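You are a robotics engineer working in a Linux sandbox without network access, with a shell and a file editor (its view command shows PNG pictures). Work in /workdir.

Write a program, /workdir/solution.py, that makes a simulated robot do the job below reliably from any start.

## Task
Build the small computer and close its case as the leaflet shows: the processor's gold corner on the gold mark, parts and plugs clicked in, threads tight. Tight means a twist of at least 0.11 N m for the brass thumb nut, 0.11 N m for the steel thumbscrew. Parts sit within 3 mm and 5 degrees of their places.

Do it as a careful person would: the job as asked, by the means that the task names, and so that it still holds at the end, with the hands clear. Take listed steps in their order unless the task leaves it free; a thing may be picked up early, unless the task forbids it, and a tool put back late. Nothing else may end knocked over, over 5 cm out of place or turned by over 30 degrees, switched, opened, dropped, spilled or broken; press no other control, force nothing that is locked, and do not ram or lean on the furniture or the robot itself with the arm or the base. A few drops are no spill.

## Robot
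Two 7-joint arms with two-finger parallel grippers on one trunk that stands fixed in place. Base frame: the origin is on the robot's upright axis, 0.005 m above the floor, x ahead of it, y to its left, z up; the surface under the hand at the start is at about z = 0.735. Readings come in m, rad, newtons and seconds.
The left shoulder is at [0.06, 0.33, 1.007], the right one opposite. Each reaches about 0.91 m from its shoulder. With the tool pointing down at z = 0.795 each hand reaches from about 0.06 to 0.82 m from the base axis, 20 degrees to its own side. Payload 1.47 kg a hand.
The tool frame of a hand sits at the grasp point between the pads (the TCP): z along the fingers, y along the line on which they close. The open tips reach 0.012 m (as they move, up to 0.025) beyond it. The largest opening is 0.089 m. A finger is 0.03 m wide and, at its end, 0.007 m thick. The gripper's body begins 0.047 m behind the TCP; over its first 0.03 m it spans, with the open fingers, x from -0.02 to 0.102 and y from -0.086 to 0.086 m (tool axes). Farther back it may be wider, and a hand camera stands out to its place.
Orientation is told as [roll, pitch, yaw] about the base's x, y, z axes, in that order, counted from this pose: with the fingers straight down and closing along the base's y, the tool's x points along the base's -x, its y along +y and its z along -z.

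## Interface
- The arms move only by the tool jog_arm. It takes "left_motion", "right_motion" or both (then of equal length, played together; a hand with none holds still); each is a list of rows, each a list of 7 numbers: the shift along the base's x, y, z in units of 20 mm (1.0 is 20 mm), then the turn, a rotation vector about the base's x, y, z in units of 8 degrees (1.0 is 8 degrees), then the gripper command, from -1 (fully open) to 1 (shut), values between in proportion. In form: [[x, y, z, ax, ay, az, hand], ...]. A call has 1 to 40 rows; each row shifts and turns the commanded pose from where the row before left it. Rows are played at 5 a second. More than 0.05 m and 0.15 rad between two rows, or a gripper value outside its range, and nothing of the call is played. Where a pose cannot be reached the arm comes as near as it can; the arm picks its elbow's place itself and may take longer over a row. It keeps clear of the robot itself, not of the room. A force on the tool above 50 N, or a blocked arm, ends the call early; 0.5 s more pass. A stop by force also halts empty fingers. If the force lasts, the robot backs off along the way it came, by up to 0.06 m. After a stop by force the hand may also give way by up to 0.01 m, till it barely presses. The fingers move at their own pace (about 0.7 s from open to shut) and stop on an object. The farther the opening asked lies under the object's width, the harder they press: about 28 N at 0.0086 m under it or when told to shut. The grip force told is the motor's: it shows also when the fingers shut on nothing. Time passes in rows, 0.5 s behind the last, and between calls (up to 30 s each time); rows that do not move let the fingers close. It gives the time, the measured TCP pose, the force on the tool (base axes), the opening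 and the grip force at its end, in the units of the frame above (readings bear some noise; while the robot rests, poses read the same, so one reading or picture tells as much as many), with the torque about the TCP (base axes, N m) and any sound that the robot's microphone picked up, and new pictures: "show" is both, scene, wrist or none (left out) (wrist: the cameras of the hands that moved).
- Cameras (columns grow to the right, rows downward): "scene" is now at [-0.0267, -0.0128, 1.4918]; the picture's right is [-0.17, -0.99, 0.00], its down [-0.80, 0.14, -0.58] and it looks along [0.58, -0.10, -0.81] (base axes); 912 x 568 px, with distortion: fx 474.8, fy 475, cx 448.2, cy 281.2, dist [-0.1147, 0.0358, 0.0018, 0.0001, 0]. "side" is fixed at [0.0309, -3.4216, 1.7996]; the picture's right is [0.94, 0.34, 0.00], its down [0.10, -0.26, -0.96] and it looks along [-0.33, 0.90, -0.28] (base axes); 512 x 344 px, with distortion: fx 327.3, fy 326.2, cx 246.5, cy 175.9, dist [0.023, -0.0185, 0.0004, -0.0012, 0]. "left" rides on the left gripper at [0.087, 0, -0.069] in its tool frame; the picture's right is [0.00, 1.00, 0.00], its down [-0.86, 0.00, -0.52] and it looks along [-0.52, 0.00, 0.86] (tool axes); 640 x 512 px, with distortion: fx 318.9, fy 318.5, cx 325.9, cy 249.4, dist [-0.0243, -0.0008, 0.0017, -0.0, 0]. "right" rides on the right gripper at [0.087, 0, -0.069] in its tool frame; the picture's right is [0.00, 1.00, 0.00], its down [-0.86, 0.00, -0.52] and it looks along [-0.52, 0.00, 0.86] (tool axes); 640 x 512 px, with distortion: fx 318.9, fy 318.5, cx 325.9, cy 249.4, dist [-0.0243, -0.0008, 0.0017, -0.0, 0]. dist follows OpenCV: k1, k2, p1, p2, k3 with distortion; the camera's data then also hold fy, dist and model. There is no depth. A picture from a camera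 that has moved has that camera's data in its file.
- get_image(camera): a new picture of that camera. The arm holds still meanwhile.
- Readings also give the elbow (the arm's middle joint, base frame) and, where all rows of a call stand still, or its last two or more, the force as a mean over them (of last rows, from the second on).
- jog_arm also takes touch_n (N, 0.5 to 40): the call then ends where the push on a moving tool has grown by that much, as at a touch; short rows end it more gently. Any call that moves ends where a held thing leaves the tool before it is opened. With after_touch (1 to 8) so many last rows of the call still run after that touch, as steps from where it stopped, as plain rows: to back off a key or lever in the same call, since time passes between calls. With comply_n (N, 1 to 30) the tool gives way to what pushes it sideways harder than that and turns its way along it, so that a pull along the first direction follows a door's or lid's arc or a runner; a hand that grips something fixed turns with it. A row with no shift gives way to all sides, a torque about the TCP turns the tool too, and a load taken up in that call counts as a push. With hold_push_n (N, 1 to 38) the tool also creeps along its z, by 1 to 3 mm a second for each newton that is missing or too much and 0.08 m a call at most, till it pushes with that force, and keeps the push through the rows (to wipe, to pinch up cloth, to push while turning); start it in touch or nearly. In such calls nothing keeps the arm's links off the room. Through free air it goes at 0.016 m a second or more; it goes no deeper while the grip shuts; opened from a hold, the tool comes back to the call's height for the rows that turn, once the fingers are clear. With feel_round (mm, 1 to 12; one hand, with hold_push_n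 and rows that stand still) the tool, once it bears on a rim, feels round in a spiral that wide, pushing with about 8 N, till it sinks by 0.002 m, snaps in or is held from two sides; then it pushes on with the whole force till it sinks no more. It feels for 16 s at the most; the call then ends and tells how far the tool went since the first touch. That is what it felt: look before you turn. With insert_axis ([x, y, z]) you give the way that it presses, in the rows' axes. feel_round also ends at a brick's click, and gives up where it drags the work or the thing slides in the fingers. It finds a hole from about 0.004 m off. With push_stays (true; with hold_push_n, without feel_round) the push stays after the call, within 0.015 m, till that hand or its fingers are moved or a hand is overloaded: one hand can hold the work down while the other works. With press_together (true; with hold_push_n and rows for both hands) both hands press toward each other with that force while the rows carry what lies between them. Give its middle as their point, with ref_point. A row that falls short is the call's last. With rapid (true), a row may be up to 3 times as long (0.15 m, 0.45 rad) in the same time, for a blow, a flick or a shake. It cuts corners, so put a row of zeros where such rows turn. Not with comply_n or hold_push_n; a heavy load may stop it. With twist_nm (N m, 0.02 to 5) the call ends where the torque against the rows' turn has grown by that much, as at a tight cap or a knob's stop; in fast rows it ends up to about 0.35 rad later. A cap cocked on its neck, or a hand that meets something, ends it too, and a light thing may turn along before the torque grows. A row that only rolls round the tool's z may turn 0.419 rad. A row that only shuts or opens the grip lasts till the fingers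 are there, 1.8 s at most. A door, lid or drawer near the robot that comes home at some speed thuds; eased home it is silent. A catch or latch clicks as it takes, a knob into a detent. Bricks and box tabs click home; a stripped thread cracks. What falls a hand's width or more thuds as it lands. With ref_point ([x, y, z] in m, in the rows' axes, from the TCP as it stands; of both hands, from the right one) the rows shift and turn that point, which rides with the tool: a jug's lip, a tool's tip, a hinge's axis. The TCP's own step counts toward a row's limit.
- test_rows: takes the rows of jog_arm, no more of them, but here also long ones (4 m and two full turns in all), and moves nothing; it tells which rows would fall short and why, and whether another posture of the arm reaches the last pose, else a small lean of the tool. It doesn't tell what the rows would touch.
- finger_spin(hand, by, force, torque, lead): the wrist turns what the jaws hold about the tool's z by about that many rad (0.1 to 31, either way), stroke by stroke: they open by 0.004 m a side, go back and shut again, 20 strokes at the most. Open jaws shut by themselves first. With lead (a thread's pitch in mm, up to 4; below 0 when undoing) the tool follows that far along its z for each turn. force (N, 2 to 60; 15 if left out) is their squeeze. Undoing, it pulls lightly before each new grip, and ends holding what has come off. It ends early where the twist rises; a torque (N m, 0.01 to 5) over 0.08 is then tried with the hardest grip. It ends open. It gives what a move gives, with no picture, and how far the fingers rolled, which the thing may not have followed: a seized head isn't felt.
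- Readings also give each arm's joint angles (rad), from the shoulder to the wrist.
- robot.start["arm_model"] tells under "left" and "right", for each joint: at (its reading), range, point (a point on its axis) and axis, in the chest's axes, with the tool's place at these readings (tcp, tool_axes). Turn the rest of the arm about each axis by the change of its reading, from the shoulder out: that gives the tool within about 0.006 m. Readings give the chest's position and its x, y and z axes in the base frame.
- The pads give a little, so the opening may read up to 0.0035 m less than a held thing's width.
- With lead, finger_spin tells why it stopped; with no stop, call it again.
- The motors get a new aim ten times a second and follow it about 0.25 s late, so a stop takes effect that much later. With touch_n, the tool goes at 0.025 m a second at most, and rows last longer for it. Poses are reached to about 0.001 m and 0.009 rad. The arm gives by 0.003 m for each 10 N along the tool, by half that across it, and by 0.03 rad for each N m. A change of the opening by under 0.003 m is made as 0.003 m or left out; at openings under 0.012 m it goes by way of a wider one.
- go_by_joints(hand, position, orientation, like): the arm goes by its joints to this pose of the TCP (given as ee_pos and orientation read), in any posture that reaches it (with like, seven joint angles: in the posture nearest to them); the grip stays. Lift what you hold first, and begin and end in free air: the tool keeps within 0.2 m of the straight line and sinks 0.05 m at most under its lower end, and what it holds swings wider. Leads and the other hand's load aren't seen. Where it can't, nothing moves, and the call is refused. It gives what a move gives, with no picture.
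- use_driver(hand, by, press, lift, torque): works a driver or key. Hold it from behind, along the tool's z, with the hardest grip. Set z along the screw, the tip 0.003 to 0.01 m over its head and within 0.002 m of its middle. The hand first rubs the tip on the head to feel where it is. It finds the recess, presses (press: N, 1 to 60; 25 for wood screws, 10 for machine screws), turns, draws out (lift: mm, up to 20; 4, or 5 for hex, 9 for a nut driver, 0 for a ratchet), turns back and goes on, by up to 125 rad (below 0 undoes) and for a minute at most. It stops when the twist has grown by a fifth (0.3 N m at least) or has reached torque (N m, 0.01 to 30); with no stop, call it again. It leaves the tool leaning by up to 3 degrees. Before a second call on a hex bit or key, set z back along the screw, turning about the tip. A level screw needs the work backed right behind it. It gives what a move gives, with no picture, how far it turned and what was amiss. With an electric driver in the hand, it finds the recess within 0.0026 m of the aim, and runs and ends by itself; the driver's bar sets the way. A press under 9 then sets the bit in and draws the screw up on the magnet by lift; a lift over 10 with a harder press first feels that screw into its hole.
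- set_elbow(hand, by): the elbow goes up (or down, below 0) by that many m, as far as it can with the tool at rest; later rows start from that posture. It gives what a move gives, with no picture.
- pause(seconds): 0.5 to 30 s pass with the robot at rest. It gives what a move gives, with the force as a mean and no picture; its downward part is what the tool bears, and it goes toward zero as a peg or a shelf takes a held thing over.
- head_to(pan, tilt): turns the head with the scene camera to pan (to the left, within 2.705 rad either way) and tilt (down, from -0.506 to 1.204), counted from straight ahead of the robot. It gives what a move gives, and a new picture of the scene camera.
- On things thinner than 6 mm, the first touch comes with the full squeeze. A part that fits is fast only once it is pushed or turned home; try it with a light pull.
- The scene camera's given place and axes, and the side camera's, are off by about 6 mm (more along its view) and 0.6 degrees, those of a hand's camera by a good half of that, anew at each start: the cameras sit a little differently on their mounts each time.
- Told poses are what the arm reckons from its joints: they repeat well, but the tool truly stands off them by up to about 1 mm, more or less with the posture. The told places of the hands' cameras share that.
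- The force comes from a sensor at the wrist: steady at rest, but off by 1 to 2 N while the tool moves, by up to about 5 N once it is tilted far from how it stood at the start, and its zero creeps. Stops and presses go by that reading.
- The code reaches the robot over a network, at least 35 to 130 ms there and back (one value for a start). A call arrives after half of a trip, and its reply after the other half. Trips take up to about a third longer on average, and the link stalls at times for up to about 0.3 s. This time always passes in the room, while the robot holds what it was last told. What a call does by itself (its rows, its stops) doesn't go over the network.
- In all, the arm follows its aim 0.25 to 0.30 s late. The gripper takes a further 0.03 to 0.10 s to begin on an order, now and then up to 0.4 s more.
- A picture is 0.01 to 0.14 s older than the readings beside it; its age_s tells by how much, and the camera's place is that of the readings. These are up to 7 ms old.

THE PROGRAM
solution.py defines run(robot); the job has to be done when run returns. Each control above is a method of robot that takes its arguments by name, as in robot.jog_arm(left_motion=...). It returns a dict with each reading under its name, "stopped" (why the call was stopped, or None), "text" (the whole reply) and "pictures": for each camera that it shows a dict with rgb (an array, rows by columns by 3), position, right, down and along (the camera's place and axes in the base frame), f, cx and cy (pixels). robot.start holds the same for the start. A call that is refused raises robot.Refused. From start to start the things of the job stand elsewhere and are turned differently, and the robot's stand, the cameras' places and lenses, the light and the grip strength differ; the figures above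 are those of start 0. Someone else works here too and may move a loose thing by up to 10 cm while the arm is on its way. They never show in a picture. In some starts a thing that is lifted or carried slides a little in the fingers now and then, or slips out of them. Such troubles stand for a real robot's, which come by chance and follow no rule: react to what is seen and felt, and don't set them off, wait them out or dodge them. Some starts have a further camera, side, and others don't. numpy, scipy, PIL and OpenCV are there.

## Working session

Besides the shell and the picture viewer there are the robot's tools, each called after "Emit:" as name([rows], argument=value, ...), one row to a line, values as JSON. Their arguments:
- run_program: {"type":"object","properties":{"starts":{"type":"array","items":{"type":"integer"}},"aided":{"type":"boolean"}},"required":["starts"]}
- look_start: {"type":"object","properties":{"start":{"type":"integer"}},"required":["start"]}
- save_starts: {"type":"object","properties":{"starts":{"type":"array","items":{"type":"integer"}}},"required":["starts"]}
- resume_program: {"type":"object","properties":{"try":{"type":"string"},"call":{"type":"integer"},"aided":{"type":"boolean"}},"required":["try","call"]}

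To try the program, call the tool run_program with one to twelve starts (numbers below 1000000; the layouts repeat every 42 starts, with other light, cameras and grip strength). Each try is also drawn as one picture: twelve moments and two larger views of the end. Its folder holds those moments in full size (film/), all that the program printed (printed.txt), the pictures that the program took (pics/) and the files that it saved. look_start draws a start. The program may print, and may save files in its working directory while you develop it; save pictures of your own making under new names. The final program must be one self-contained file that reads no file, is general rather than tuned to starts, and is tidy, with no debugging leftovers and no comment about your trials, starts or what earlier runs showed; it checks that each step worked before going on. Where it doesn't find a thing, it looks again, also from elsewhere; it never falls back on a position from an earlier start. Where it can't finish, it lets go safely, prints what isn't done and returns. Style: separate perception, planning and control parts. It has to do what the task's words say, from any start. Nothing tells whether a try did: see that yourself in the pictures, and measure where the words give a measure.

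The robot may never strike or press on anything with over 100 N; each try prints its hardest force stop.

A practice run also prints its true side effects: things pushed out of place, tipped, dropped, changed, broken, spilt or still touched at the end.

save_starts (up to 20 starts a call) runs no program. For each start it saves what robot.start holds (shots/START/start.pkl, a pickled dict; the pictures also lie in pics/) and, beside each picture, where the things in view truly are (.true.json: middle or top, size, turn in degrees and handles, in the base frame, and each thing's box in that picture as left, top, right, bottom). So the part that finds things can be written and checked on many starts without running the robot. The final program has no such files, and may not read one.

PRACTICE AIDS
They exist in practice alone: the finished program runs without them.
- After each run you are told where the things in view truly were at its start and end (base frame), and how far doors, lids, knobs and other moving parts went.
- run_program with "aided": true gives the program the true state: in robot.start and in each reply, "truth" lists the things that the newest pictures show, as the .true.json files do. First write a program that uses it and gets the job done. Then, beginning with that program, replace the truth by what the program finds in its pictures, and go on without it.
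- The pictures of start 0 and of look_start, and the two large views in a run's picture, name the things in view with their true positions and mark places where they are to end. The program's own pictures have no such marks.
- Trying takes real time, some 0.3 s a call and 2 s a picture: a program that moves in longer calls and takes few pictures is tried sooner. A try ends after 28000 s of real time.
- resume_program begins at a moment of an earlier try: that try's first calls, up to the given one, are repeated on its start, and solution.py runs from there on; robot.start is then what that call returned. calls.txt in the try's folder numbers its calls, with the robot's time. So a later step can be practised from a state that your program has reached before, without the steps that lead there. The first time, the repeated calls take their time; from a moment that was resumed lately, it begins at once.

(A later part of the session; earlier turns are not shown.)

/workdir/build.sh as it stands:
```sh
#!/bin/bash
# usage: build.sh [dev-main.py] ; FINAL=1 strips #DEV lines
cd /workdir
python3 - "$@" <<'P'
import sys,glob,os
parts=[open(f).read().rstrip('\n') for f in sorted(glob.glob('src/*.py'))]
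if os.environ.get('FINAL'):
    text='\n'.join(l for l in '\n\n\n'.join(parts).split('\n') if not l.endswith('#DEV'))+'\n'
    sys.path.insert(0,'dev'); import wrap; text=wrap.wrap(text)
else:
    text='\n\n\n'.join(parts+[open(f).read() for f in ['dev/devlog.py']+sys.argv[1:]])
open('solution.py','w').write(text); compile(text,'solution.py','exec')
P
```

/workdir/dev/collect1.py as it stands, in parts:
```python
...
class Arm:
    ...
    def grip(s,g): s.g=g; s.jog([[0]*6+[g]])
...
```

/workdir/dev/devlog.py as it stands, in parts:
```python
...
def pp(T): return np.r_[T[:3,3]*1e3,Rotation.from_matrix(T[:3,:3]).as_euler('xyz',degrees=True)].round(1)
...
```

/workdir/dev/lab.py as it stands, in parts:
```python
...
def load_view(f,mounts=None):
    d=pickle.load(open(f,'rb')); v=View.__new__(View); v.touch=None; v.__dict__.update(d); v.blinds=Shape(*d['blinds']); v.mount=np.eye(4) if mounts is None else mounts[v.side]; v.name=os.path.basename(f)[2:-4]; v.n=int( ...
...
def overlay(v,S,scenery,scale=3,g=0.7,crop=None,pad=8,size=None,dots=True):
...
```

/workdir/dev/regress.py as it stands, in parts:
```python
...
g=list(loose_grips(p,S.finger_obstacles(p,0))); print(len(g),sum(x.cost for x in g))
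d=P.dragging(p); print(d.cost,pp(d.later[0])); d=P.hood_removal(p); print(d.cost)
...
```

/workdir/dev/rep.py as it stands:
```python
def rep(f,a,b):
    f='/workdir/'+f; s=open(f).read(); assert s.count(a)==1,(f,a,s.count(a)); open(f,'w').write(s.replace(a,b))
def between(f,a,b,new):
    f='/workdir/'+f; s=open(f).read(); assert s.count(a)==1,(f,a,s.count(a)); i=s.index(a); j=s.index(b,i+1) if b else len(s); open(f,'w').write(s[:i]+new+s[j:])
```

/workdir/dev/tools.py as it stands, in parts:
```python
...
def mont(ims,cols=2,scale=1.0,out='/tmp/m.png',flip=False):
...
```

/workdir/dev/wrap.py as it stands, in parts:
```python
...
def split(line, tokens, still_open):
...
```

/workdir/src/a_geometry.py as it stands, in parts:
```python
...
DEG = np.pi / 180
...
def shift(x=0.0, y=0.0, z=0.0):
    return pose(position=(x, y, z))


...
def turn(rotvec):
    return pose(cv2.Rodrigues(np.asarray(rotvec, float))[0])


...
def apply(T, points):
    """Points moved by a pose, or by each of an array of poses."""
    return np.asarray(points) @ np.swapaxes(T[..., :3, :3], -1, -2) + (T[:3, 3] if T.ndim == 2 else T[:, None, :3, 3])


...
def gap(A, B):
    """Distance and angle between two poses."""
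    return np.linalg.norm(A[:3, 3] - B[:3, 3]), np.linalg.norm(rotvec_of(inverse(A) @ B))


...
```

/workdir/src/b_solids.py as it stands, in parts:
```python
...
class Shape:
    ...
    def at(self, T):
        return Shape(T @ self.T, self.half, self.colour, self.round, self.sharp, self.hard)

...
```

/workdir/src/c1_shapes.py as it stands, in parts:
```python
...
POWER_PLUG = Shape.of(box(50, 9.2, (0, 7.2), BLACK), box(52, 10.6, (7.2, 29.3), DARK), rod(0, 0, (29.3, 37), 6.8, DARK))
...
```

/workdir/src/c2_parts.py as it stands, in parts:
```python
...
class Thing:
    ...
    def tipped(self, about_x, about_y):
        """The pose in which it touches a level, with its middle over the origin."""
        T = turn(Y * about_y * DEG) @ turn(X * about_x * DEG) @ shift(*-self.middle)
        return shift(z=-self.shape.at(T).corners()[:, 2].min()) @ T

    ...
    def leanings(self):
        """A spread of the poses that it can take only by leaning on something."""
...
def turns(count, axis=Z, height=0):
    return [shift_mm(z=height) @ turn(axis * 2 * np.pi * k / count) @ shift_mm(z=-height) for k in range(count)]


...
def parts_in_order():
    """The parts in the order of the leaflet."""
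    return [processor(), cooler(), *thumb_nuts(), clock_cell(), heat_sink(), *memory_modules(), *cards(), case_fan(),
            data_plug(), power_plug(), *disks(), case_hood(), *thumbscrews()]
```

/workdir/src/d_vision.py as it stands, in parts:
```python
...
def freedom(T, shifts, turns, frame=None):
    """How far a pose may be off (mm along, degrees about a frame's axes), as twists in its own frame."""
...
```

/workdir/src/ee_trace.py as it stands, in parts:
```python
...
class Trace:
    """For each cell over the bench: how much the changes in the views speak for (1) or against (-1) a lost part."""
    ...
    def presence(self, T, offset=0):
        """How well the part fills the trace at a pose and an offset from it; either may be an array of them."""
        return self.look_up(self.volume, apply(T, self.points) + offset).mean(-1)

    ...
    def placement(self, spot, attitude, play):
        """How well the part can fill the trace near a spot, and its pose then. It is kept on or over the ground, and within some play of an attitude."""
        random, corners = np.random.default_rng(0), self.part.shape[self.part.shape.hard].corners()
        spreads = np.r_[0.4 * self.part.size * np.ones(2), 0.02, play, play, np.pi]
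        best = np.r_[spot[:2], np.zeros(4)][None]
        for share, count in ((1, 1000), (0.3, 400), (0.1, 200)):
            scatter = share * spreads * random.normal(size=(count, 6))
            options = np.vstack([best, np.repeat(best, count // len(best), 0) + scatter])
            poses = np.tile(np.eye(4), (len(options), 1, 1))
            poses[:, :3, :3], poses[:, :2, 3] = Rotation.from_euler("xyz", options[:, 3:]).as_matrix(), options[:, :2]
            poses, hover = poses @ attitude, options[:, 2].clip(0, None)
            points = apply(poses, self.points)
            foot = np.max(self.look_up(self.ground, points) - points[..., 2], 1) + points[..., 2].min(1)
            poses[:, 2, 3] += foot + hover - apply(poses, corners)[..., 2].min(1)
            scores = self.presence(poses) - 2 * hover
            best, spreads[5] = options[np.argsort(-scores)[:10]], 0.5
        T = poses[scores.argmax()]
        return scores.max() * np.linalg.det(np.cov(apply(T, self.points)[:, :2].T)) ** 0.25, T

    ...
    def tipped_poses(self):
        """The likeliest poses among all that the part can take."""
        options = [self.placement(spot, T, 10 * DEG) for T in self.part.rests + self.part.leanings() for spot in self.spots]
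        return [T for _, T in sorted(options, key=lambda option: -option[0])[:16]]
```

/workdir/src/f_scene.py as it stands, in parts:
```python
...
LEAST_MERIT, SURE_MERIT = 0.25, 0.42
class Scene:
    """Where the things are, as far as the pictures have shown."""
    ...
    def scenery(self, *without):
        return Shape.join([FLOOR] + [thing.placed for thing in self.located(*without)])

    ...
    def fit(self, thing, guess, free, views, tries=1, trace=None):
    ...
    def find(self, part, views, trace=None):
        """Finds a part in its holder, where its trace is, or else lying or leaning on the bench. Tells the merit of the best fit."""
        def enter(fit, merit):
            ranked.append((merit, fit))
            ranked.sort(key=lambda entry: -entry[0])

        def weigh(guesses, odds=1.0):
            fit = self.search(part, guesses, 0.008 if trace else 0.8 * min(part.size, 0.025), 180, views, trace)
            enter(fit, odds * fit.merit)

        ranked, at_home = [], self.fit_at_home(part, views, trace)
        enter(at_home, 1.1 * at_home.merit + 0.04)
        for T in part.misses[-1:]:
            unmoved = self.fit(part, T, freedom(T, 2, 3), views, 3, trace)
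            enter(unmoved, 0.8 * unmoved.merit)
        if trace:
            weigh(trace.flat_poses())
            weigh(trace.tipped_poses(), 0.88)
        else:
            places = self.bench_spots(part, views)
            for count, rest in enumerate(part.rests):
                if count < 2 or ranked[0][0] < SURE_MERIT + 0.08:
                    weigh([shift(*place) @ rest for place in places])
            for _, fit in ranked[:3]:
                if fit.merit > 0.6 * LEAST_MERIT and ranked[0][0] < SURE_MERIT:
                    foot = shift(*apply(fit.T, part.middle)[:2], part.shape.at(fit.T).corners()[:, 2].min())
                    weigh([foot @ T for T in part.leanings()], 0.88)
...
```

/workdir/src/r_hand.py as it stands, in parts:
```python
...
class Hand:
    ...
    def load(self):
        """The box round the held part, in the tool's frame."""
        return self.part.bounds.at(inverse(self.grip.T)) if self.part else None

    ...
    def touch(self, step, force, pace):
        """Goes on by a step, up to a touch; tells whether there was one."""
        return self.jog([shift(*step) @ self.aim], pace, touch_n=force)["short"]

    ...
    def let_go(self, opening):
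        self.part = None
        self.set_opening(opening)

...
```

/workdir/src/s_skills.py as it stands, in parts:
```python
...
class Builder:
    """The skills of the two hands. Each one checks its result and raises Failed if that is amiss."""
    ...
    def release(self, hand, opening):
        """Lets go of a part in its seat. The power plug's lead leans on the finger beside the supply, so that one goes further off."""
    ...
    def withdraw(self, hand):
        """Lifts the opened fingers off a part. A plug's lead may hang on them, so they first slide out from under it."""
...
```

View /tmp/m.png

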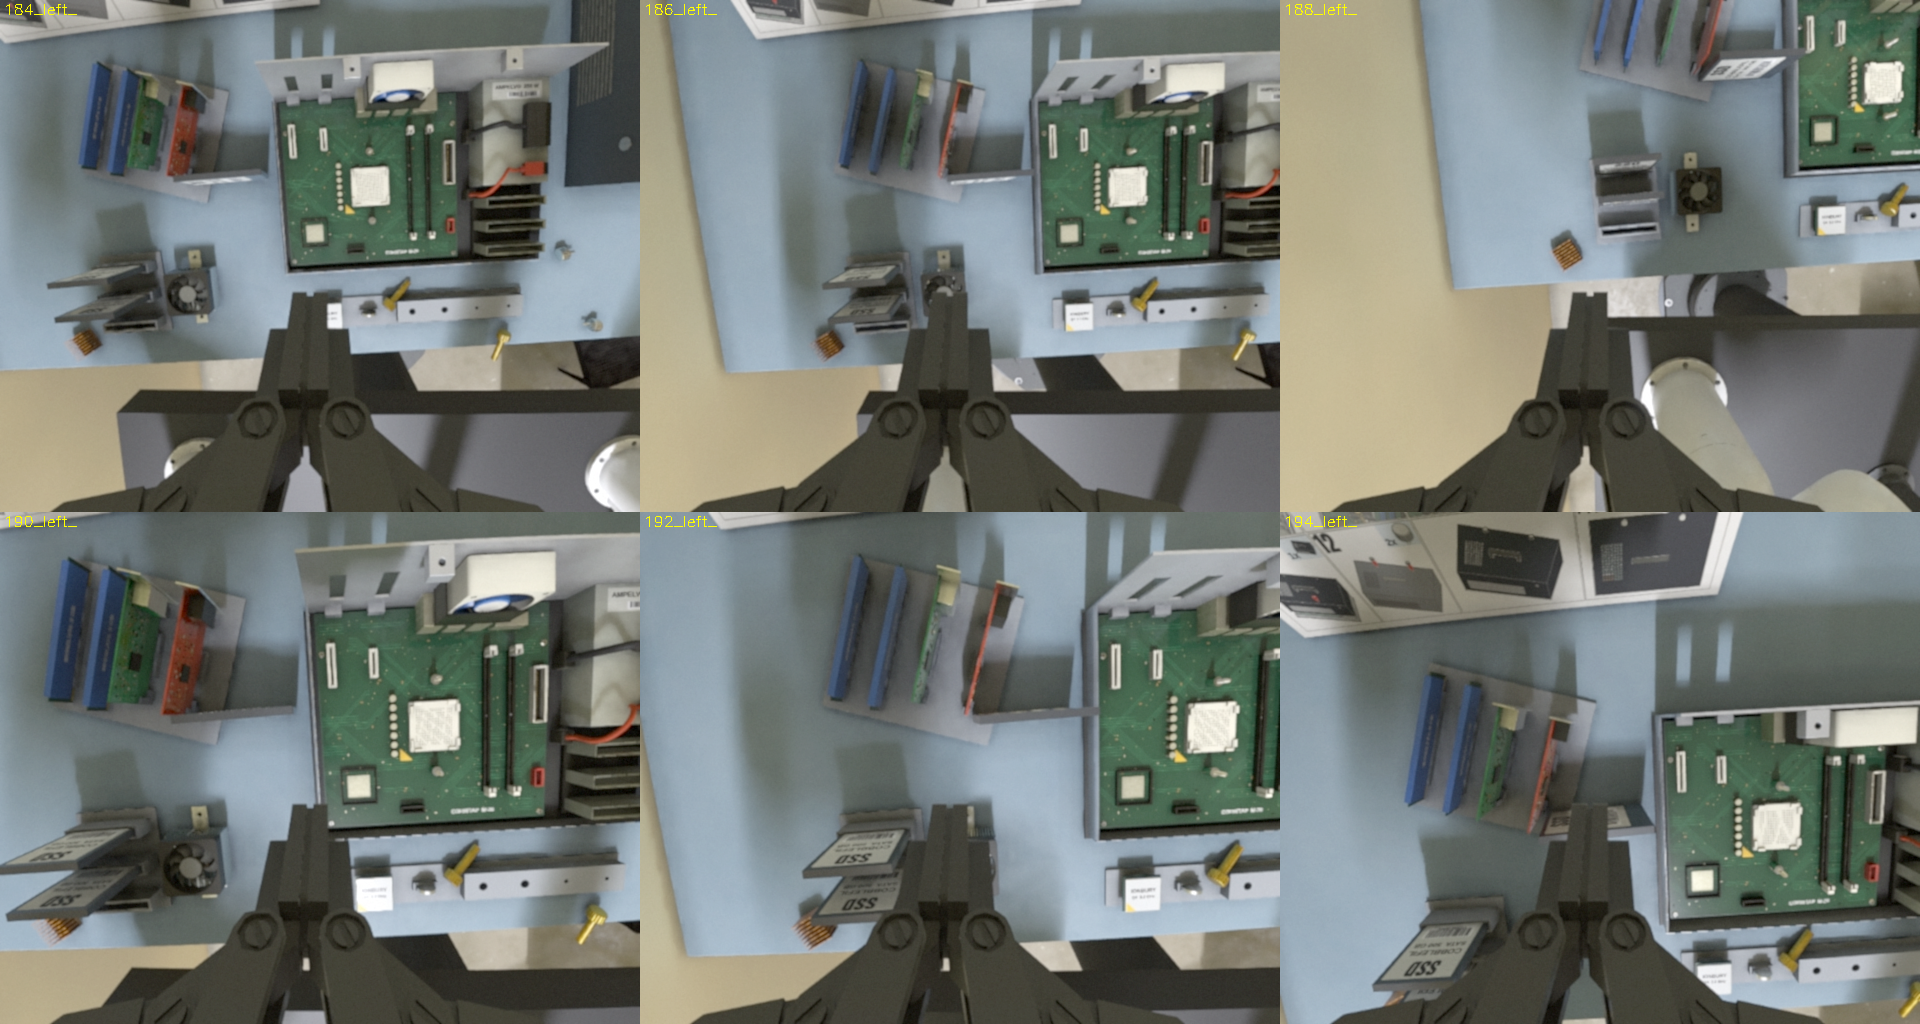

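```bash
cd /workdir && cat dev/lab.py; grep -l "t_%\|t_\*\|'pairs'" dev/*.py; cat src/e_detect.py | sed -n 1,120p
```

```text
import glob,os,sys,pickle,time
os.makedirs('/tmp/t',exist_ok=True); os.chdir('/tmp/t')
for _f in sorted(glob.glob('/workdir/src/*.py'))+['/workdir/dev/devlog.py']: exec(compile(open(_f).read(),_f,'exec'))
os.chdir('/workdir'); sys.path.insert(0,'/workdir/dev')
from tools import mont
np.set_printoptions(precision=2,suppress=True,linewidth=200,legacy='1.25')
log=print
def load_view(f,mounts=None):
    d=pickle.load(open(f,'rb')); v=View.__new__(View); v.touch=None; v.__dict__.update(d); v.blinds=Shape(*d['blinds']); v.mount=np.eye(4) if mounts is None else mounts[v.side]; v.name=os.path.basename(f)[2:-4]; v.n=int(v.name.split('_')[0]); return v
def load_run(run,mounts=None,pat='*'):
    return sorted((load_view(f,mounts) for f in glob.glob(f'/workdir/runs/{run}/v_{pat}.pkl')),key=lambda v:v.n)
def gam(im,g=0.7): return (255*(im/255.)**g).astype(np.uint8)
def upright(v,im):
    d=v.T[2,:2] if v.T[2,2]>-0.95 else v.T[0,:2]
    if abs(d[1])>abs(d[0]): return np.ascontiguousarray(im if d[1]<0 else im[::-1,::-1])
    return np.ascontiguousarray(np.rot90(im,1 if d[0]>0 else -1))
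def onz(v,uv,z):
    n=cv2.undistortPoints(np.array(uv,float).reshape(-1,1,2),v.K,v.dist).reshape(-1,2); r=np.c_[n,np.ones(len(n))]@v.T[:3,:3].T
    return v.eye+r*((z-v.eye[2])/r[:,2])[:,None]
def overlay(v,S,scenery,scale=3,g=0.7,crop=None,pad=8,size=None,dots=True):
    e=Edges(v,S,scenery,2.5)
    if not len(e.points): crop=crop or (0,0,640,512)
    x0,y0,x1,y1=crop or (*np.maximum(e.pixels.min(0)-pad,0).astype(int),*(e.pixels.max(0)+pad).astype(int))
    if size: scale=size/max(x1-x0,y1-y0)
    im=cv2.resize(gam(v.rgb[y0:y1,x0:x1,::-1],g),None,fx=scale,fy=scale,interpolation=cv2.INTER_CUBIC)
    if len(e.points) and dots:
        pl,st=peaks(e.response(3)); ok=(st*(abs(pl)<0.8)).max(1)>0.4
        for q,o in zip((e.pixels-(x0,y0)+.5)*scale-.5,ok): cv2.circle(im,tuple((q*8).astype(int)),7 if scale>1.5 else 3,(255,255,0) if o else (255,0,255),-1,cv2.LINE_8,3)
    return upright(v,im)
dev/devlog.py
dev/regress.py
dev/t_case.py
dev/t_lean.py
def likeness(rgb, colour):
    """How well pixels agree with a colour (0 to 1), allowing for shade and a colour cast."""
    apart = np.log((np.asarray(rgb, np.float32) + 15) / (np.asarray(colour, np.float32) + 15))
    shade = apart @ LUMA
    leeway = (0.04 + 0.4 * np.var(np.log(np.add(colour, 15)), -1)).astype(np.float32)
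    return np.exp(-((apart * apart) @ LUMA - shade * shade) / leeway - ((shade + 0.15) / 0.75) ** 2)


def kinship(rgb, shape):
    """How much more pixels look like a shape than like the bench."""
    colours = np.unique(shape.colour[shape.hard], axis=0)
    return np.max([likeness(rgb, colour) for colour in colours], 0) - likeness(rgb, BENCH_BLUE)


def colour_agreement(placed, views, scenery):
    """How well the pictures show a placed shape's colours where it should be in sight."""
    points, agreement = placed.inner_points(80), [np.zeros(1)]
    for view in views:
        index = Shape.join([placed, scenery, view.blinds]).cast(view.eye, unit(points - view.eye))[1]
        pixels = view.project(points)
        seen = view.shows(pixels) & (index >= 0) & (index < len(placed))
        if seen.any():
            agreement.append(likeness(view.sample(pixels[None, seen])[0], placed.colour[index[seen]]))
    return np.concatenate(agreement).mean()


def clearest_views(views, placed, scenery, count=4):
    """The views that show the most of a placed shape."""
    corners = placed.bounds().corners()
    points = 0.6 * corners + 0.4 * corners.mean(0)

    def worth(view):
        depth = np.linalg.norm(points - view.eye, axis=1)
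        free = Shape.join([scenery, view.blinds]).cast(view.eye, unit(points - view.eye))[0] > depth - 0.01
        return np.mean(free * view.shows(view.project(points))) ** 2 / (depth.mean() + 0.1)

    ranked = sorted(((worth(view), i) for i, view in enumerate(views)), reverse=True)
    return [views[i] for value, i in ranked[:count] if value > 0]


def silhouette(view, placed):
    """The pixels that a placed shape covers, with a narrow margin."""
    covered = np.zeros(view.rgb.shape[:2], np.uint8)
    for corners in placed.corners().reshape(-1, 8, 3):
        if np.mean(apply(inverse(view.T), corners)[:, 2]) > 0.012:
            cv2.fillConvexPoly(covered, cv2.convexHull(view.project(corners).astype(np.int32)), 1)
    return cv2.dilate(covered, None) > 0


def edge_tensor(rgb):
    """For each pixel: the strength of the edge there (0 to 1), and the doubled direction across it."""
    logs = np.log(rgb.astype(np.float32) + 15)
    dx, dy = (cv2.Sobel(logs, cv2.CV_32F, *order, scale=1 / 8) for order in ((1, 0), (0, 1)))
    xx, yy, xy = (cv2.GaussianBlur(product @ LUMA, (0, 0), 0.6) for product in (dx * dx, dy * dy, dx * dy))
    return np.array([xx + yy, xx - yy, 2 * xy]) / (xx + yy + 0.06 ** 2)


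def colour_spots(shape, radius, grid, views, hiding, count):
    """The points of an even, level grid at which a round patch with edges and a shape's colours stands out most."""
    sums = np.zeros((3, *grid.shape[:2]))
    for view in views:
        pixels = view.project(grid).astype(np.float32)
        seen = cv2.remap(np.uint8(~silhouette(view, Shape.join([view.blinds, hiding]))), pixels, None, cv2.INTER_NEAREST) > 0
        rgb, edges = (cv2.remap(image, pixels, None, cv2.INTER_LINEAR)[seen] for image in (view.rgb, edge_tensor(view.rgb)[0]))
        steepness = unit(view.eye - grid[seen])[:, 2] ** 8
        sums[:, seen] += steepness * [np.ones_like(edges), kinship(rgb, shape) + 0.7 * edges, edges]
    cells = radius / np.linalg.norm(grid[0, 1] - grid[0, 0])
    seen, value, edges = sums / (sums[0] + 1e-6) * (sums[0] > 1e-4)
    around = ndimage.uniform_filter(value, int(6 * cells)) / (ndimage.uniform_filter(seen, int(6 * cells)) + 1e-6)
    score = np.prod([ndimage.gaussian_filter(sign, 0.6 * cells, mode="constant") for sign in ((value - around) * seen, edges)], 0)
    is_peak = (score == ndimage.maximum_filter(score, int(3 * cells))) & (score > 0.01)
    log("  spots", [((p[:2] * 1e3).astype(int).tolist(), round(s, 2)) for s, p in sorted(zip(score[is_peak], grid[is_peak]), key=lambda a: -a[0])[:count]])  #DEV
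    return grid[is_peak][np.argsort(-score[is_peak])[:count]]


def edge_field(rgb, shape, blur):
    """For each pixel: the doubled direction across the edge there, and the way toward a shape's colours."""
    directions = np.dstack([*edge_tensor(rgb)[1:], *np.gradient(4 * kinship(rgb, shape))[::-1]]).astype(np.float32)
    return cv2.GaussianBlur(directions, (0, 0), blur) - cv2.GaussianBlur(directions, (0, 0), 4 * blur)


def sweep(shape, guess, reach, leeway, views, scenery, trace=None):
    """The best score and pose among all level shifts (up to reach) and turns (up to leeway degrees) of a shape."""
    placed = shape.at(guess)
    middle, radius = placed.bounds().centre[0], np.linalg.norm(placed.bounds().half[0, :2])
    chosen = clearest_views(views, placed, scenery, 4 if radius > 0.1 else 2)
    pixel = min((np.linalg.norm(view.eye - middle) / view.K[0, 0] for view in chosen), default=MM)
    step = max(1.5 * pixel, reach / 25, min(radius / 15, 0.003))
    ticks = np.linspace(-reach, reach, 1 + 2 * int(np.ceil(reach / step)))
    offsets, placed = np.array([(x, y, 0) for x in ticks for y in ticks]), placed[placed.radius > radius / 25]
    fields, best = [], (0.0, guess)
    for view in chosen:
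        extent = placed.bounds().radius[0] + reach + 5 * step
        around = np.maximum(view.project(middle + Shape.CORNERS * extent), 0).astype(int)
        window = np.s_[around[:, 1].min():around[:, 1].max() + 9, around[:, 0].min():around[:, 0].max() + 9]
        fields.append(np.zeros((*view.rgb.shape[:2], 4), np.float32))
        fields[-1][window] = edge_field(view.rgb[window], shape, 0.4 * step / pixel)
    for heading in np.arange(15 - leeway, leeway, 30) * DEG:
        turned = shift(*middle) @ turn(Z * heading) @ shift(*-middle)
        edges = [Edges(view, placed.at(turned), scenery, 2 + 0.15 * radius / pixel) for view in chosen]
        edges = [(e, field) for e, field in zip(edges, fields) if len(e.points)]
        count = int(np.ceil(30 * DEG * radius / step / 1.2))
        for angle in ((np.arange(count) + 0.5) / count - 0.5) * 30 * DEG:
            further, score = shift(*middle) @ turn(Z * angle) @ shift(*-middle), np.zeros(len(offsets))
            for e, field in edges:
                pixels = e.view.project(offsets[:, None] + apply(further, e.points)).astype(np.float32)
                across = np.arctan2(e.normal[:, 1], e.normal[:, 0]) - angle
                expected = np.c_[e.weight * np.cos(2 * across), e.weight * np.sin(2 * across),
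                                 e.inward * np.cos(across), e.inward * np.sin(across)].astype(np.float32)
                score += cv2.remap(field, pixels, None, cv2.INTER_LINEAR).reshape(len(offsets), -1) @ expected.ravel()
            score /= 20 + sum(e.weight.sum() for e, _ in edges)
            T = further @ turned @ guess
            if trace:
                score *= 1 + trace.presence(T, offsets[:, None])
            if score.max() > best[0]:
                best = score.max(), shift(*offsets[score.argmax()]) @ T
    return sweep(shape, best[1], 0.025, 15, views, scenery) if reach > 0.08 else best


def fan_likeness(T, view, scenery):
```

```bash
cd /workdir && cat dev/regress.py; cat > dev/t_trace.py <<'E'
exec(open('/workdir/dev/lab.py').read())
def load_trace(f):
    run=f.split('/')[-2]; d=pickle.load(open(f,'rb')); M=pickle.load(open(f'runs/{run}/cal.pkl','rb'))[0]
    V=lambda n: load_view(glob.glob(f'runs/{run}/v_{n:03d}_*')[0],M)
    S=Scene(parts_in_order())
    for t,x in zip(S.things,d['things']): t.T,t.home,t.seated,t.misses=x
    p=next(p for p in S.parts if p.name==d['part']); pairs=[(V(a),V(b)) for a,b in d['pairs']]
    return S,p,[V(n) for n in d['views']],Trace(p,d['former'],pairs,S.bench.placed,S.scenery(p))
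if __name__=='__main__' and 'disk' in sys.argv:
    S,p,views,tr=load_trace('runs/038_start156/t_194_rear-disk.pkl')
    print(len(p.leanings()))
    best=None
    for lean in (-25,-15,-5):
      for yaw in (-5,5):
        T=shift(.525,.268,.775)@turn(Z*yaw*DEG)@turn(Y*lean*DEG)@turn(X*88*DEG)@shift(*-p.middle)
        f=S.fit(p,T,freedom(T,5,7,shift(*apply(T,p.middle))),views,3,tr); print(lean,yaw,round(f.merit,2),round(f.support,2),round(f.colour,2),round(f.presence,2),f.count,f.doubts,pp(f.T@shift(*p.middle)))
        best=f if best is None or f.support>best.support else best
    for T in tr.tipped_poses(): print(pp(T@shift(*p.middle)),min((gap(T@w@shift(*p.middle),best.T@shift(*p.middle)) for w in [a@b for a in turns(2) for b in turns(2,X,50)]),key=lambda g:g[1]),tr.presence(T).round(2))
    mont([overlay(v,p.shape.at(best.T),S.scenery(p),size=400,pad=25) for v in views],4,1)
E
OMP_NUM_THREADS=1 python3 dev/t_trace.py disk | cut -c1-200
```

```text
import sys,hashlib
SRC=sys.argv[1]
exec(open('/workdir/dev/lab.py').read().replace("'/workdir/src/*.py'","SRC+'/*.py'")); exec(open('/workdir/dev/fake.py').read())
note_fit=lambda *a:None
fc=Scene.follow_case; Scene.follow_case=lambda s,v:[]
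dry(130,None)
Scene.follow_case=fc
B,S,P,p=state(131,'rear thumb')
g=list(loose_grips(p,S.finger_obstacles(p,0))); print(len(g),sum(x.cost for x in g))
d=P.dragging(p); print(d.cost,pp(d.later[0])); d=P.hood_removal(p); print(d.cost)
st=P.picking(p,P.costs_to_seat(p)); h=st.hand; h.part,h.grip=p,st.grip; print(pp(P.free_place(h))); h.part=None
for run,f in (('033_start113','t_474_clock-cell'),('033_start115','t_120_processor')):
    d=pickle.load(open(f'/workdir/runs/{run}/{f}.pkl','rb')); M=pickle.load(open(f'/workdir/runs/{run}/known.pkl','rb'))[0]
    V=lambda n:load_view(glob.glob(f'/workdir/runs/{run}/v_{n:03d}_*')[0],M)
    S=Scene(parts_in_order())
    for t,(T,home,seated,misses) in zip(S.things,d['things']): t.T,t.home,t.seated,t.misses=T,home,seated,misses
    p=next(p for p in S.parts if p.name==d['part'])
    tr=Trace(p,d['former'],[(V(a),V(b)) for a,b in d['pairs']],S.bench.placed,S.scenery(p)); print(S.find(p,[V(n) for n in d['views']],tr),pp(p.T))
views=load_run('033_start115',M,'*survey'); S2=Scene(parts_in_order()); print(S2.obstacles().centre.sum()); S2.case.T=S.case.T; print(S2.find_fixtures(views))
for p in (S2.parts[10],S2.parts[-1]): print(S2.find(p,views),pp(p.T))
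23
-25 -5 0.62 0.45 0.62 0.74 270 0 [512.6 269.4 773.3  94.4  -4.2   2.6]
-25 5 0.29 0.25 0.46 0.77 537 0 [517.7 264.4 774.3  85.6 -12.7   5.6]
-15 -5 0.42 0.3 0.62 0.77 392 0 [511.9 278.3 774.3  93.4  -4.8   4.2]
-15 5 0.23 0.23 0.37 0.78 619 0 [521.1 262.9 775.1  93.1 -18.6   3.6]
-5 -5 0.28 0.24 0.45 0.81 555 0 [515.8 274.5 775.3  94.6 -10.8   3.7]
-5 5 0.26 0.23 0.41 0.8 565 0 [516.7 274.1 775.3  93.9 -12.2   3.6]
  trace [([540, 263], 0.7)]
[ 537.3  262.9  753.7 -137.6   75.8  139.9] (0.03225036275935678, 1.3249809314607526) 0.88
[546.6 273.1 753.8  80.1 -69.5   1.4] (0.03935076873958186, 1.166812302867237) 0.87
[ 532.3  264.6  776.1 -133.3   50.6  156.4] (0.020511155431670182, 0.9951904500341532) 0.87
[ 532.   268.5  772.6 -108.7  -45.2  -11.5] (0.01945662298970257, 0.8995475448990958) 0.88
[535.  265.2 771.2  77.   42.7 161.7] (0.022995406680290393, 0.7461997649570582) 0.87
[535.4 269.6 778.9 172.8  40.3 178.4] (0.023551352235540744, 1.6502029311472595) 0.89
[536.8 263.3 778.6   8.2  41.6 165.4] (0.025610790324450492, 1.392589223160902) 0.86
[536.6 268.4 780.9   9.6  40.2 164.2] (0.025271592408278556, 1.3624719005950352) 0.87
[534.  277.1 777.2   3.  -40.2   4.6] (0.023062751576256448, 1.6578732765999717) 0.87
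[ 532.3  269.7  778.2  179.9   38.  -179.4] (0.020337433864537992, 1.5754405702321532) 0.89
[ 527.6  282.   787.5 -133.6   33.2 -160.9] (0.02419669127365622, 0.9596489988370839) 0.88
[ 525.8  274.7  787.3 -154.5  -34.1   -3.8] (0.01998402328308589, 1.3348076032167557) 0.86
[525.4 280.7 785.4  52.7 -34.5  -1.3] (0.02089208944326426, 0.9128745774785584) 0.84
[ 528.   283.1  784.9   11.9   32.1 -174. ] (0.023689750312398585, 1.381874784961902) 0.88
[537.5 267.5 769.3  86.7  32.5 162.1] (0.02536710451173369, 0.6121953791002205) 0.87
[ 526.7  262.   786.1 -167.7   29.8  158.2] (0.020503209199117103, 1.2826051560371496) 0.88
```

View /tmp/m.png

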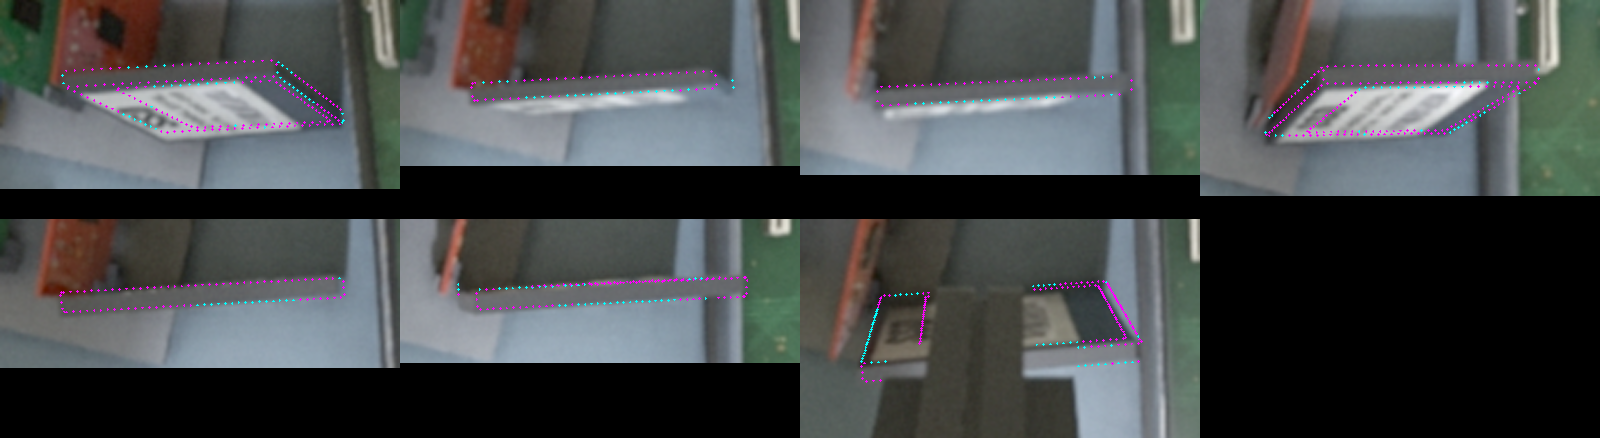

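```bash
cd /workdir && python3 - <<'E'
exec(open('/workdir/dev/rep.py').read())
rep('src/ee_trace.py','''        """The likeliest poses among all that the part can take."""''','''        """All the poses that the part can take, with those first that explain most of the trace."""''')
rep('src/ee_trace.py','''key=lambda option: -option[0])[:16]]''','''key=lambda option: -option[0])]''')
rep('src/f_scene.py','''            weigh(trace.tipped_poses(), 0.88)
''','''            tipped = trace.tipped_poses()
            for first in range(0, min(len(tipped), 48), 16):
                if not first or ranked[0][0] < SURE_MERIT:
                    weigh(tipped[first:first + 16], 0.88)
''')
E
cat > /tmp/tt.py <<'E'
exec(open('/workdir/dev/t_trace.py').read())
note_fit=lambda *a:None
for f in sorted(glob.glob('runs/038_start156/t_*rear-disk.pkl'))[1:5]:
    S,p,views,tr=load_trace(f); t=time.time(); m=S.find(p,views,tr); print('==>',f,round(m,2),p.T is not None and pp(p.T@shift(*p.middle)),round(time.time()-t,1))
E
OMP_NUM_THREADS=1 python3 /tmp/tt.py | grep -v "holder\|at home" | cut -c1-200
```

```text
  swept [([350, 418], 0.14)]
  trace [([540, 263], 0.7)]
  swept [([543, 268], 0.16)]
search rear disk (0.11 s0.13 c0.25 p0.87 n534 [543. 272. 739.])
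  swept [([534, 265], 0.32), ([532, 273], 0.24), ([537, 272], 0.24), ([542, 257], 0.23)]
search rear disk (0.17 s0.22 c0.18 p0.82 n735 [535. 267. 784.]) (0.13 s0.15 c0.28 p0.81 n567 [543. 256. 749.]) (0.13 s0.18 c0.19 p0.76 n717 [534. 280. 788.])
  swept [([518, 250], 0.29), ([527, 285], 0.25), ([522, 265], 0.23), ([526, 271], 0.23)]
search rear disk (0.43 s0.30 c0.65 p0.72 n455 [516. 249. 767.]) (0.17 s0.19 c0.28 p0.82 n730 [526. 270. 779.]) (0.15 s0.17 c0.25 p0.86 n462 [526. 264. 773.])
    settle rear disk 0.29 0.45 [-0.75  0.09 -0.13  0.07  0.62  0.02] [-3.75 -1.12  0.97  1.61 -0.25 -7.85]
==> runs/038_start156/t_194_rear-disk.pkl 0.43 [512.  249.9 770.3 -90.6  -1.3   4.4] 5.9
  swept [([350, 418], 0.13)]
  trace [([540, 263], 0.69)]
  swept [([550, 258], 0.18)]
search rear disk (0.14 s0.16 c0.33 p0.68 n549 [551. 258. 739.])
  swept [([536, 270], 0.27), ([532, 271], 0.26), ([524, 272], 0.24), ([536, 272], 0.24)]
search rear disk (0.24 s0.25 c0.30 p0.79 n549 [519. 270. 775.]) (0.16 s0.17 c0.30 p0.80 n531 [543. 257. 741.]) (0.15 s0.19 c0.20 p0.81 n710 [538. 275. 769.])
  swept [([519, 287], 0.26), ([522, 290], 0.23), ([526, 289], 0.22), ([527, 286], 0.22)]
search rear disk (0.18 s0.21 c0.23 p0.79 n466 [523. 279. 771.]) (0.16 s0.16 c0.33 p0.81 n592 [524. 288. 779.]) (0.15 s0.17 c0.25 p0.82 n653 [529. 263. 779.])
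==> runs/038_start156/t_247_rear-disk.pkl 0.24 [310.5 412.6 790.3   0.   -0.    4.9] 6.1
  swept [([352, 413], 0.14)]
  trace [([540, 263], 0.7)]
  swept [([537, 255], 0.15)]
search rear disk (0.09 s0.11 c0.26 p0.74 n583 [534. 256. 739.])
  swept [([533, 272], 0.29), ([535, 277], 0.28), ([533, 276], 0.24), ([543, 270], 0.24)]
search rear disk (0.16 s0.17 c0.28 p0.79 n645 [523. 272. 772.]) (0.13 s0.17 c0.18 p0.82 n737 [537. 275. 771.]) (0.12 s0.18 c0.16 p0.72 n741 [539. 275. 786.])
  swept [([520, 279], 0.25), ([527, 265], 0.21), ([522, 283], 0.19), ([529, 269], 0.18)]
search rear disk (0.24 s0.22 c0.40 p0.82 n594 [518. 278. 778.]) (0.24 s0.27 c0.26 p0.79 n376 [522. 283. 769.]) (0.18 s0.14 c0.54 p0.78 n423 [519. 270. 771.])
==> runs/038_start156/t_301_rear-disk.pkl 0.24 [310.5 412.7 790.3   0.   -0.    4.9] 6.1
  swept [([350, 418], 0.14)]
  trace [([540, 263], 0.69)]
  swept [([542, 269], 0.19)]
search rear disk (0.11 s0.13 c0.24 p0.87 n553 [544. 272. 741.])
  swept [([533, 267], 0.31), ([536, 276], 0.27), ([539, 270], 0.26), ([534, 276], 0.22)]
search rear disk (0.15 s0.20 c0.19 p0.82 n718 [536. 267. 782.]) (0.15 s0.17 c0.23 p0.83 n703 [528. 277. 783.]) (0.14 s0.19 c0.19 p0.70 n722 [534. 279. 794.])
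  swept [([521, 274], 0.24), ([530, 269], 0.2), ([529, 269], 0.18), ([525, 279], 0.17)]
search rear disk (0.21 s0.23 c0.29 p0.80 n613 [519. 275. 782.]) (0.16 s0.11 c0.57 p0.83 n432 [526. 270. 774.]) (0.13 s0.16 c0.19 p0.85 n587 [529. 281. 774.])
==> runs/038_start156/t_357_rear-disk.pkl 0.14 [310.6 412.7 790.4   0.   -0.    4.9] 5.9
```

```bash
cd /workdir && python3 - <<'E'
exec(open('/workdir/dev/rep.py').read())
rep('src/ee_trace.py','''np.random.default_rng(0), self.part.shape''','''np.random.default_rng(self.part.attempts), self.part.shape''')
rep('src/f_scene.py','''                    weigh(tipped[first:first + 16], 0.88)
''','''                    weigh(tipped[first:first + 16], 0.88)
            for _, fit in ranked[:2]:
                if fit.presence > 0.5 and ranked[0][0] < SURE_MERIT:
                    refit = self.fit(part, fit.T, freedom(fit.T, 5, 7, shift(*apply(fit.T, part.middle))), views, 3, trace)
                    enter(refit, 0.88 * refit.merit)
''')
E
cat > /tmp/tt.py <<'E'
exec(open('/workdir/dev/t_trace.py').read())
note_fit=lambda *a:None; log=lambda *a:None
for k,f in enumerate(sorted(glob.glob('runs/038_start156/t_*rear-disk.pkl'))[1:]):
    S,p,views,tr=load_trace(f); p.attempts=k+2; t=time.time(); m=S.find(p,views,tr); print('==>',f,round(m,2),p.T is not None and pp(p.T@shift(*p.middle)),round(time.time()-t,1))
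E
OMP_NUM_THREADS=1 python3 /tmp/tt.py | cut -c1-200; ls runs/03[3-8]*/t_*.pkl | wc -l
```

```text
==> runs/038_start156/t_194_rear-disk.pkl 0.6 [511.2 269.5 773.1  95.2  -2.5   4.3] 5.8
==> runs/038_start156/t_247_rear-disk.pkl 0.75 [ 510.2  270.5  772.2   86.3    1.2 -175.5] 6.2
==> runs/038_start156/t_301_rear-disk.pkl 0.32 [ 521.7  263.9  763.3  167.1   13.4 -178.1] 6.0
==> runs/038_start156/t_357_rear-disk.pkl 0.79 [ 511.5  270.5  773.8   85.7    3.1 -175.7] 6.0
==> runs/038_start156/t_413_rear-disk.pkl 0.43 [514.3 286.7 780.4  92.4 -10.2   4.2] 6.0
==> runs/038_start156/t_477_rear-disk.pkl 0.42 [ 520.5  273.6  764.6  171.    13.  -177.4] 6.4
==> runs/038_start156/t_535_rear-disk.pkl 0.5 [ 513.3  269.4  777.3  -96.3    6.3 -176.2] 6.4
==> runs/038_start156/t_588_rear-disk.pkl 0.57 [ 509.   281.   778.    82.6    0.4 -175.4] 6.3
159
```

```bash
cd /workdir && for s in 146 141 148 139; do echo $s; awk '/FELT power/{f=1} f' runs/038_start$s/log.txt | grep "^      #" | grep -A9 snap | cut -c7-150; done; grep -n "^MEMORY" -A3 src/c1_shapes.py; grep -n "def memory" -A8 src/c2_parts.py
```

```text
146
141
#240 t=383.4 L jog  p [597.6 -78.3 791.9] err [ 8.6 -5.9 26.2] F [ 4.9 -6.7 27. ] w 10.8  {'heard': 'snap'}
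#241 t=385.2 L jog  p [597.6 -78.1 791.9] err [-0.   0.2  0. ] F [ 1.  -4.7 -0.2] w 11.3  
#242 t=386.6 L jog  p [597.7 -78.4 792.3] err [ 0.1 -0.1  0.4] F [-0.5 -1.4  0.7] w 17.3  
#243 t=387.6 L jog {'touch_n': 7} p [597.5 -77.8 789.7] err [-0.4  2.5 -2.2] F [-0.2 -0.5 -0.9] w 17.3  
#244 t=389.0 L jog  p [597.3 -78.7 790.4] err [-0.6  1.6 -1.5] F [ 0.5 -2.5 -0.6] w 20.7  
#245 t=390.0 L jog {'touch_n': 7} p [597.3 -79.9 790.4] err [-1.   2.3 -1.5] F [ 0.1 -0.2  0.1] w 21.2  
#246 t=391.4 L jog  p [597.5 -80.9 790.2] err [-0.8  1.3 -1.7] F [ 1.1 -2.4 -0.8] w 24.8  
#247 t=393.0 L jog {'touch_n': 7} p [578.8 -83.5 794.1] err [ 0.3  2.1 -0.8] F [ 2.7 -3.   0.3] w 24.4  
#248 t=397.4 L jog {'touch_n': 4} p [577.7 -83.2 883.5] err [-0.9  2.3 -1.4] F [0.  0.2 0. ] w 25.3  
#251 t=399.9 R go_  p [ 399.5 -429.8 1129.5] err [-0.5  0.2 -0.5] F [-1.  -0.1 -0.1] w 0.0   q [-0.24 -0.4  -0.04  1.97 -0.01  1.57 -0.27]
148
#217 t=351.2 L jog  p [ 539.  -138.9  797.8] err [ 6.4 -7.2 24.7] F [-1.5 -3.6 28.5] w 10.8  {'heard': 'snap'}
#218 t=353.0 L jog  p [ 539.  -138.9  797.8] err [0. 0. 0.] F [ 0.5 -5.  -0.1] w 11.2  
#219 t=354.9 L jog  p [ 539.2 -139.1  798.2] err [ 0.2 -0.2  0.4] F [ 0.1 -1.1  0.5] w 17.2  
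#220 t=355.9 L jog {'touch_n': 7} p [ 539.  -139.   795.9] err [ 0.4  1.9 -1.9] F [-0.1 -0.1  0.1] w 16.8  
#221 t=357.3 L jog  p [ 538.  -139.3  795.8] err [-0.6  1.6 -2. ] F [-0.2 -0.3  0.1] w 20.8  
#222 t=358.3 L jog {'touch_n': 7} p [ 537.8 -142.   795.9] err [-0.3  0.8 -1.9] F [0.2 0.  0. ] w 20.8  
#223 t=359.7 L jog  p [ 537.8 -142.   795.8] err [-0.3  0.8 -2. ] F [ 0.1 -0.1  0. ] w 24.8  
#224 t=361.3 L jog {'touch_n': 7} p [ 518.2 -137.   799. ] err [-0.4  1.4 -1.8] F [-0.3 -0.7  0. ] w 24.8  
#225 t=365.7 L jog {'touch_n': 4} p [ 518.3 -137.4  889.1] err [-0.3  1.  -1.7] F [ 0.1 -0.1 -0.1] w 24.8  
#228 t=368.3 R go_  p [ 399.5 -430.3 1129.7] err [-0.5 -0.3 -0.3] F [0.2 0.2 0. ] w 0.0   q [-0.21 -0.4  -0.06  1.96 -0.02  1.57 -0.26]
139
#290 t=447.7 L jog  p [546.   15.6 807.6] err [ 8.1 -6.9 22.3] F [ 4.4 -5.6 24.9] w 11.2  {'heard': 'snap'}
#291 t=449.5 L jog  p [546.   15.8 807.6] err [-0.   0.2 -0. ] F [ 0.3 -3.7 -0.3] w 10.9  
#292 t=450.5 L jog  p [544.9  16.5 808.3] err [-1.1  0.9  0.7] F [-1.4 -3.   0.8] w 17.3  
#293 t=451.5 L jog {'touch_n': 7} p [545.4  15.2 808.1] err [-1.   1.6  0.5] F [-2.5 -1.9  0.8] w 17.3  
#294 t=452.8 L jog  p [545.7  15.  808. ] err [-0.7  1.4  0.4] F [-0.2 -2.   0.3] w 20.8  
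#295 t=453.8 L jog {'touch_n': 7} p [546.5  13.3 808.1] err [-0.4  1.6  0.5] F [ 0.4 -0.8  0.4] w 21.1  
#296 t=454.6 L jog  p [546.5  13.1 808.1] err [-0.4  1.4  0.5] F [ 0.3 -1.1  0.3] w 25.3  
#297 t=456.2 L jog {'touch_n': 7} p [526.7   8.8 811.2] err [-0.6  1.4  0.6] F [ 0.9 -1.3  0.9] w 24.8  
#298 t=460.6 L jog {'touch_n': 4} p [526.7   9.4 901.3] err [-0.7  1.9  0.7] F [ 0.5 -0.5 -0.1] w 25.3  
#301 t=463.6 R go_  p [302.4  -7.3 915.1] err [-0.3 -0.1 -0.1] F [-0.1  0.5 -0.3] w 0.0   q [ 0.76 -0.28 -0.15  2.7   1.34  0.8   1.92]
112:MEMORY = Shape.of(box(133, 1.4, (0, 31.5), BOARD_GREEN), box(124, 6.8, (8, 34), BLUE))
113-SOUND_CARD, NETWORK_CARD = card_shape((140, 35, 35), BLACK, 21), card_shape(CARD_GREEN, STEEL, 35)
114-DISK = Shape.of(box(7, 70, (0, 100), DARK), box(7.1, 60, (19.8, 95.5), (175, 172, 165), hard=False))
115-POWER_PLUG = Shape.of(box(50, 9.2, (0, 7.2), BLACK), box(52, 10.6, (7.2, 29.3), DARK), rod(0, 0, (29.3, 37), 6.8, DARK))
147:def memory_modules():
148-    return [Part(f"{name} memory module", MEMORY, (*ON_SIDES, OVERTURNED),
149-                 home=("card holder", shift_mm(0, place, 4.5)), evidence=(30, 0, 0, 0),
150-                 seat=shift_mm(-2.9, y + 0.25, 15.3), depth=18.2 * MM, rest=3.7 * MM,
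151-                 grips=top_pinch(19 * Z, Y, 6.8), presses=pinch((0, 0, 34), -Z, X, 0) + pinch((0, 0, 34), -Z, Y, 0))
152-            for name, y, place in (("left", 2, 25), ("right", -22, 63))]
153-
154-
155-def cards():
```

```bash
cd /workdir && python3 - <<'E'
exec(open('/workdir/dev/rep.py').read())
between('src/s_skills.py','    def release(self, hand, opening):','    def withdraw(self, hand):','''    def release(self, hand, opening):
        """Lets go of a part in its seat. At the power plug a finger then touches the memory module, so the hand steps aside."""
        part = hand.part
        hand.let_go(min(opening, hand.grip.width + 0.012))
        if part and part.shape is POWER_PLUG:
            hand.touch(-0.0035 * self.scene.case.T[:3, 1], 9, 0.02)
        self.withdraw(hand)

''')
E
grep -n "def release" -A24 src/s_skills.py | cut -c1-150
cat > dev/x_lead.py <<'E'
def run(robot):
    src='/workdir/runs/036_start147/'
    st=pickle.load(open(src+'known_start.pkl','rb'))
    for k,v in st.items(): robot.start.setdefault(k,v)
    B=Builder(robot); M,F=pickle.load(open(src+'known.pkl','rb'))
    for t,T in zip(B.scene.things,F): t.T=T
    h,r=B.hands; p=next(p for p in B.scene.parts if p.shape is POWER_PLUG)
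    h.part,h.grip,h.at_lead=p,p.grips[0],True
    B.release(h,0.0168); print(open('log.txt').read())
E
./build.sh dev/x_lead.py
```

```text
528:    def release(self, hand, opening):
529-        """Lets go of a part in its seat. At the power plug a finger then touches the memory module, so the hand steps aside."""
530-        part = hand.part
531-        hand.let_go(min(opening, hand.grip.width + 0.012))
532-        if part and part.shape is POWER_PLUG:
533-            hand.touch(-0.0035 * self.scene.case.T[:3, 1], 9, 0.02)
534-        self.withdraw(hand)
535-
536-    def withdraw(self, hand):
537-        """Lifts the opened fingers off a part. A plug's lead may hang on them, so they first slide out from under it."""
538-        if not hand.at_lead:
539-            return hand.glide(shift(z=0.04) @ hand.aim, pace=0.05)
540-        low, hand.at_lead = hand.aim, False
541-        for pull, (x, y) in itertools.product((4, 7), ((-20, 0), (-10, -2), (-35, -2), (-35, -6), (10, 0), (-45, 0))):
542-            hand.jog([shift(*self.scene.case.T[:3, :3] @ (x, y, 3) * MM) @ low], touch_n=pull + 3)
543-            if not hand.touch(Z * 0.09, pull, 0.025):
544-                return
545-            hand.jog([shift(z=low[2, 3] - hand.aim[2, 3]) @ hand.aim], touch_n=7)
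546-        raise Stuck("the lead is caught on the fingers")
547-
548-    def press_home(self, part):
549-        """Clicks in a part that rests in its seat, with the finger tips on its top; tells whether it clicked."""
550-        stance = self.planner.pressing(part)
551-        if stance is None:
552-            return False
```

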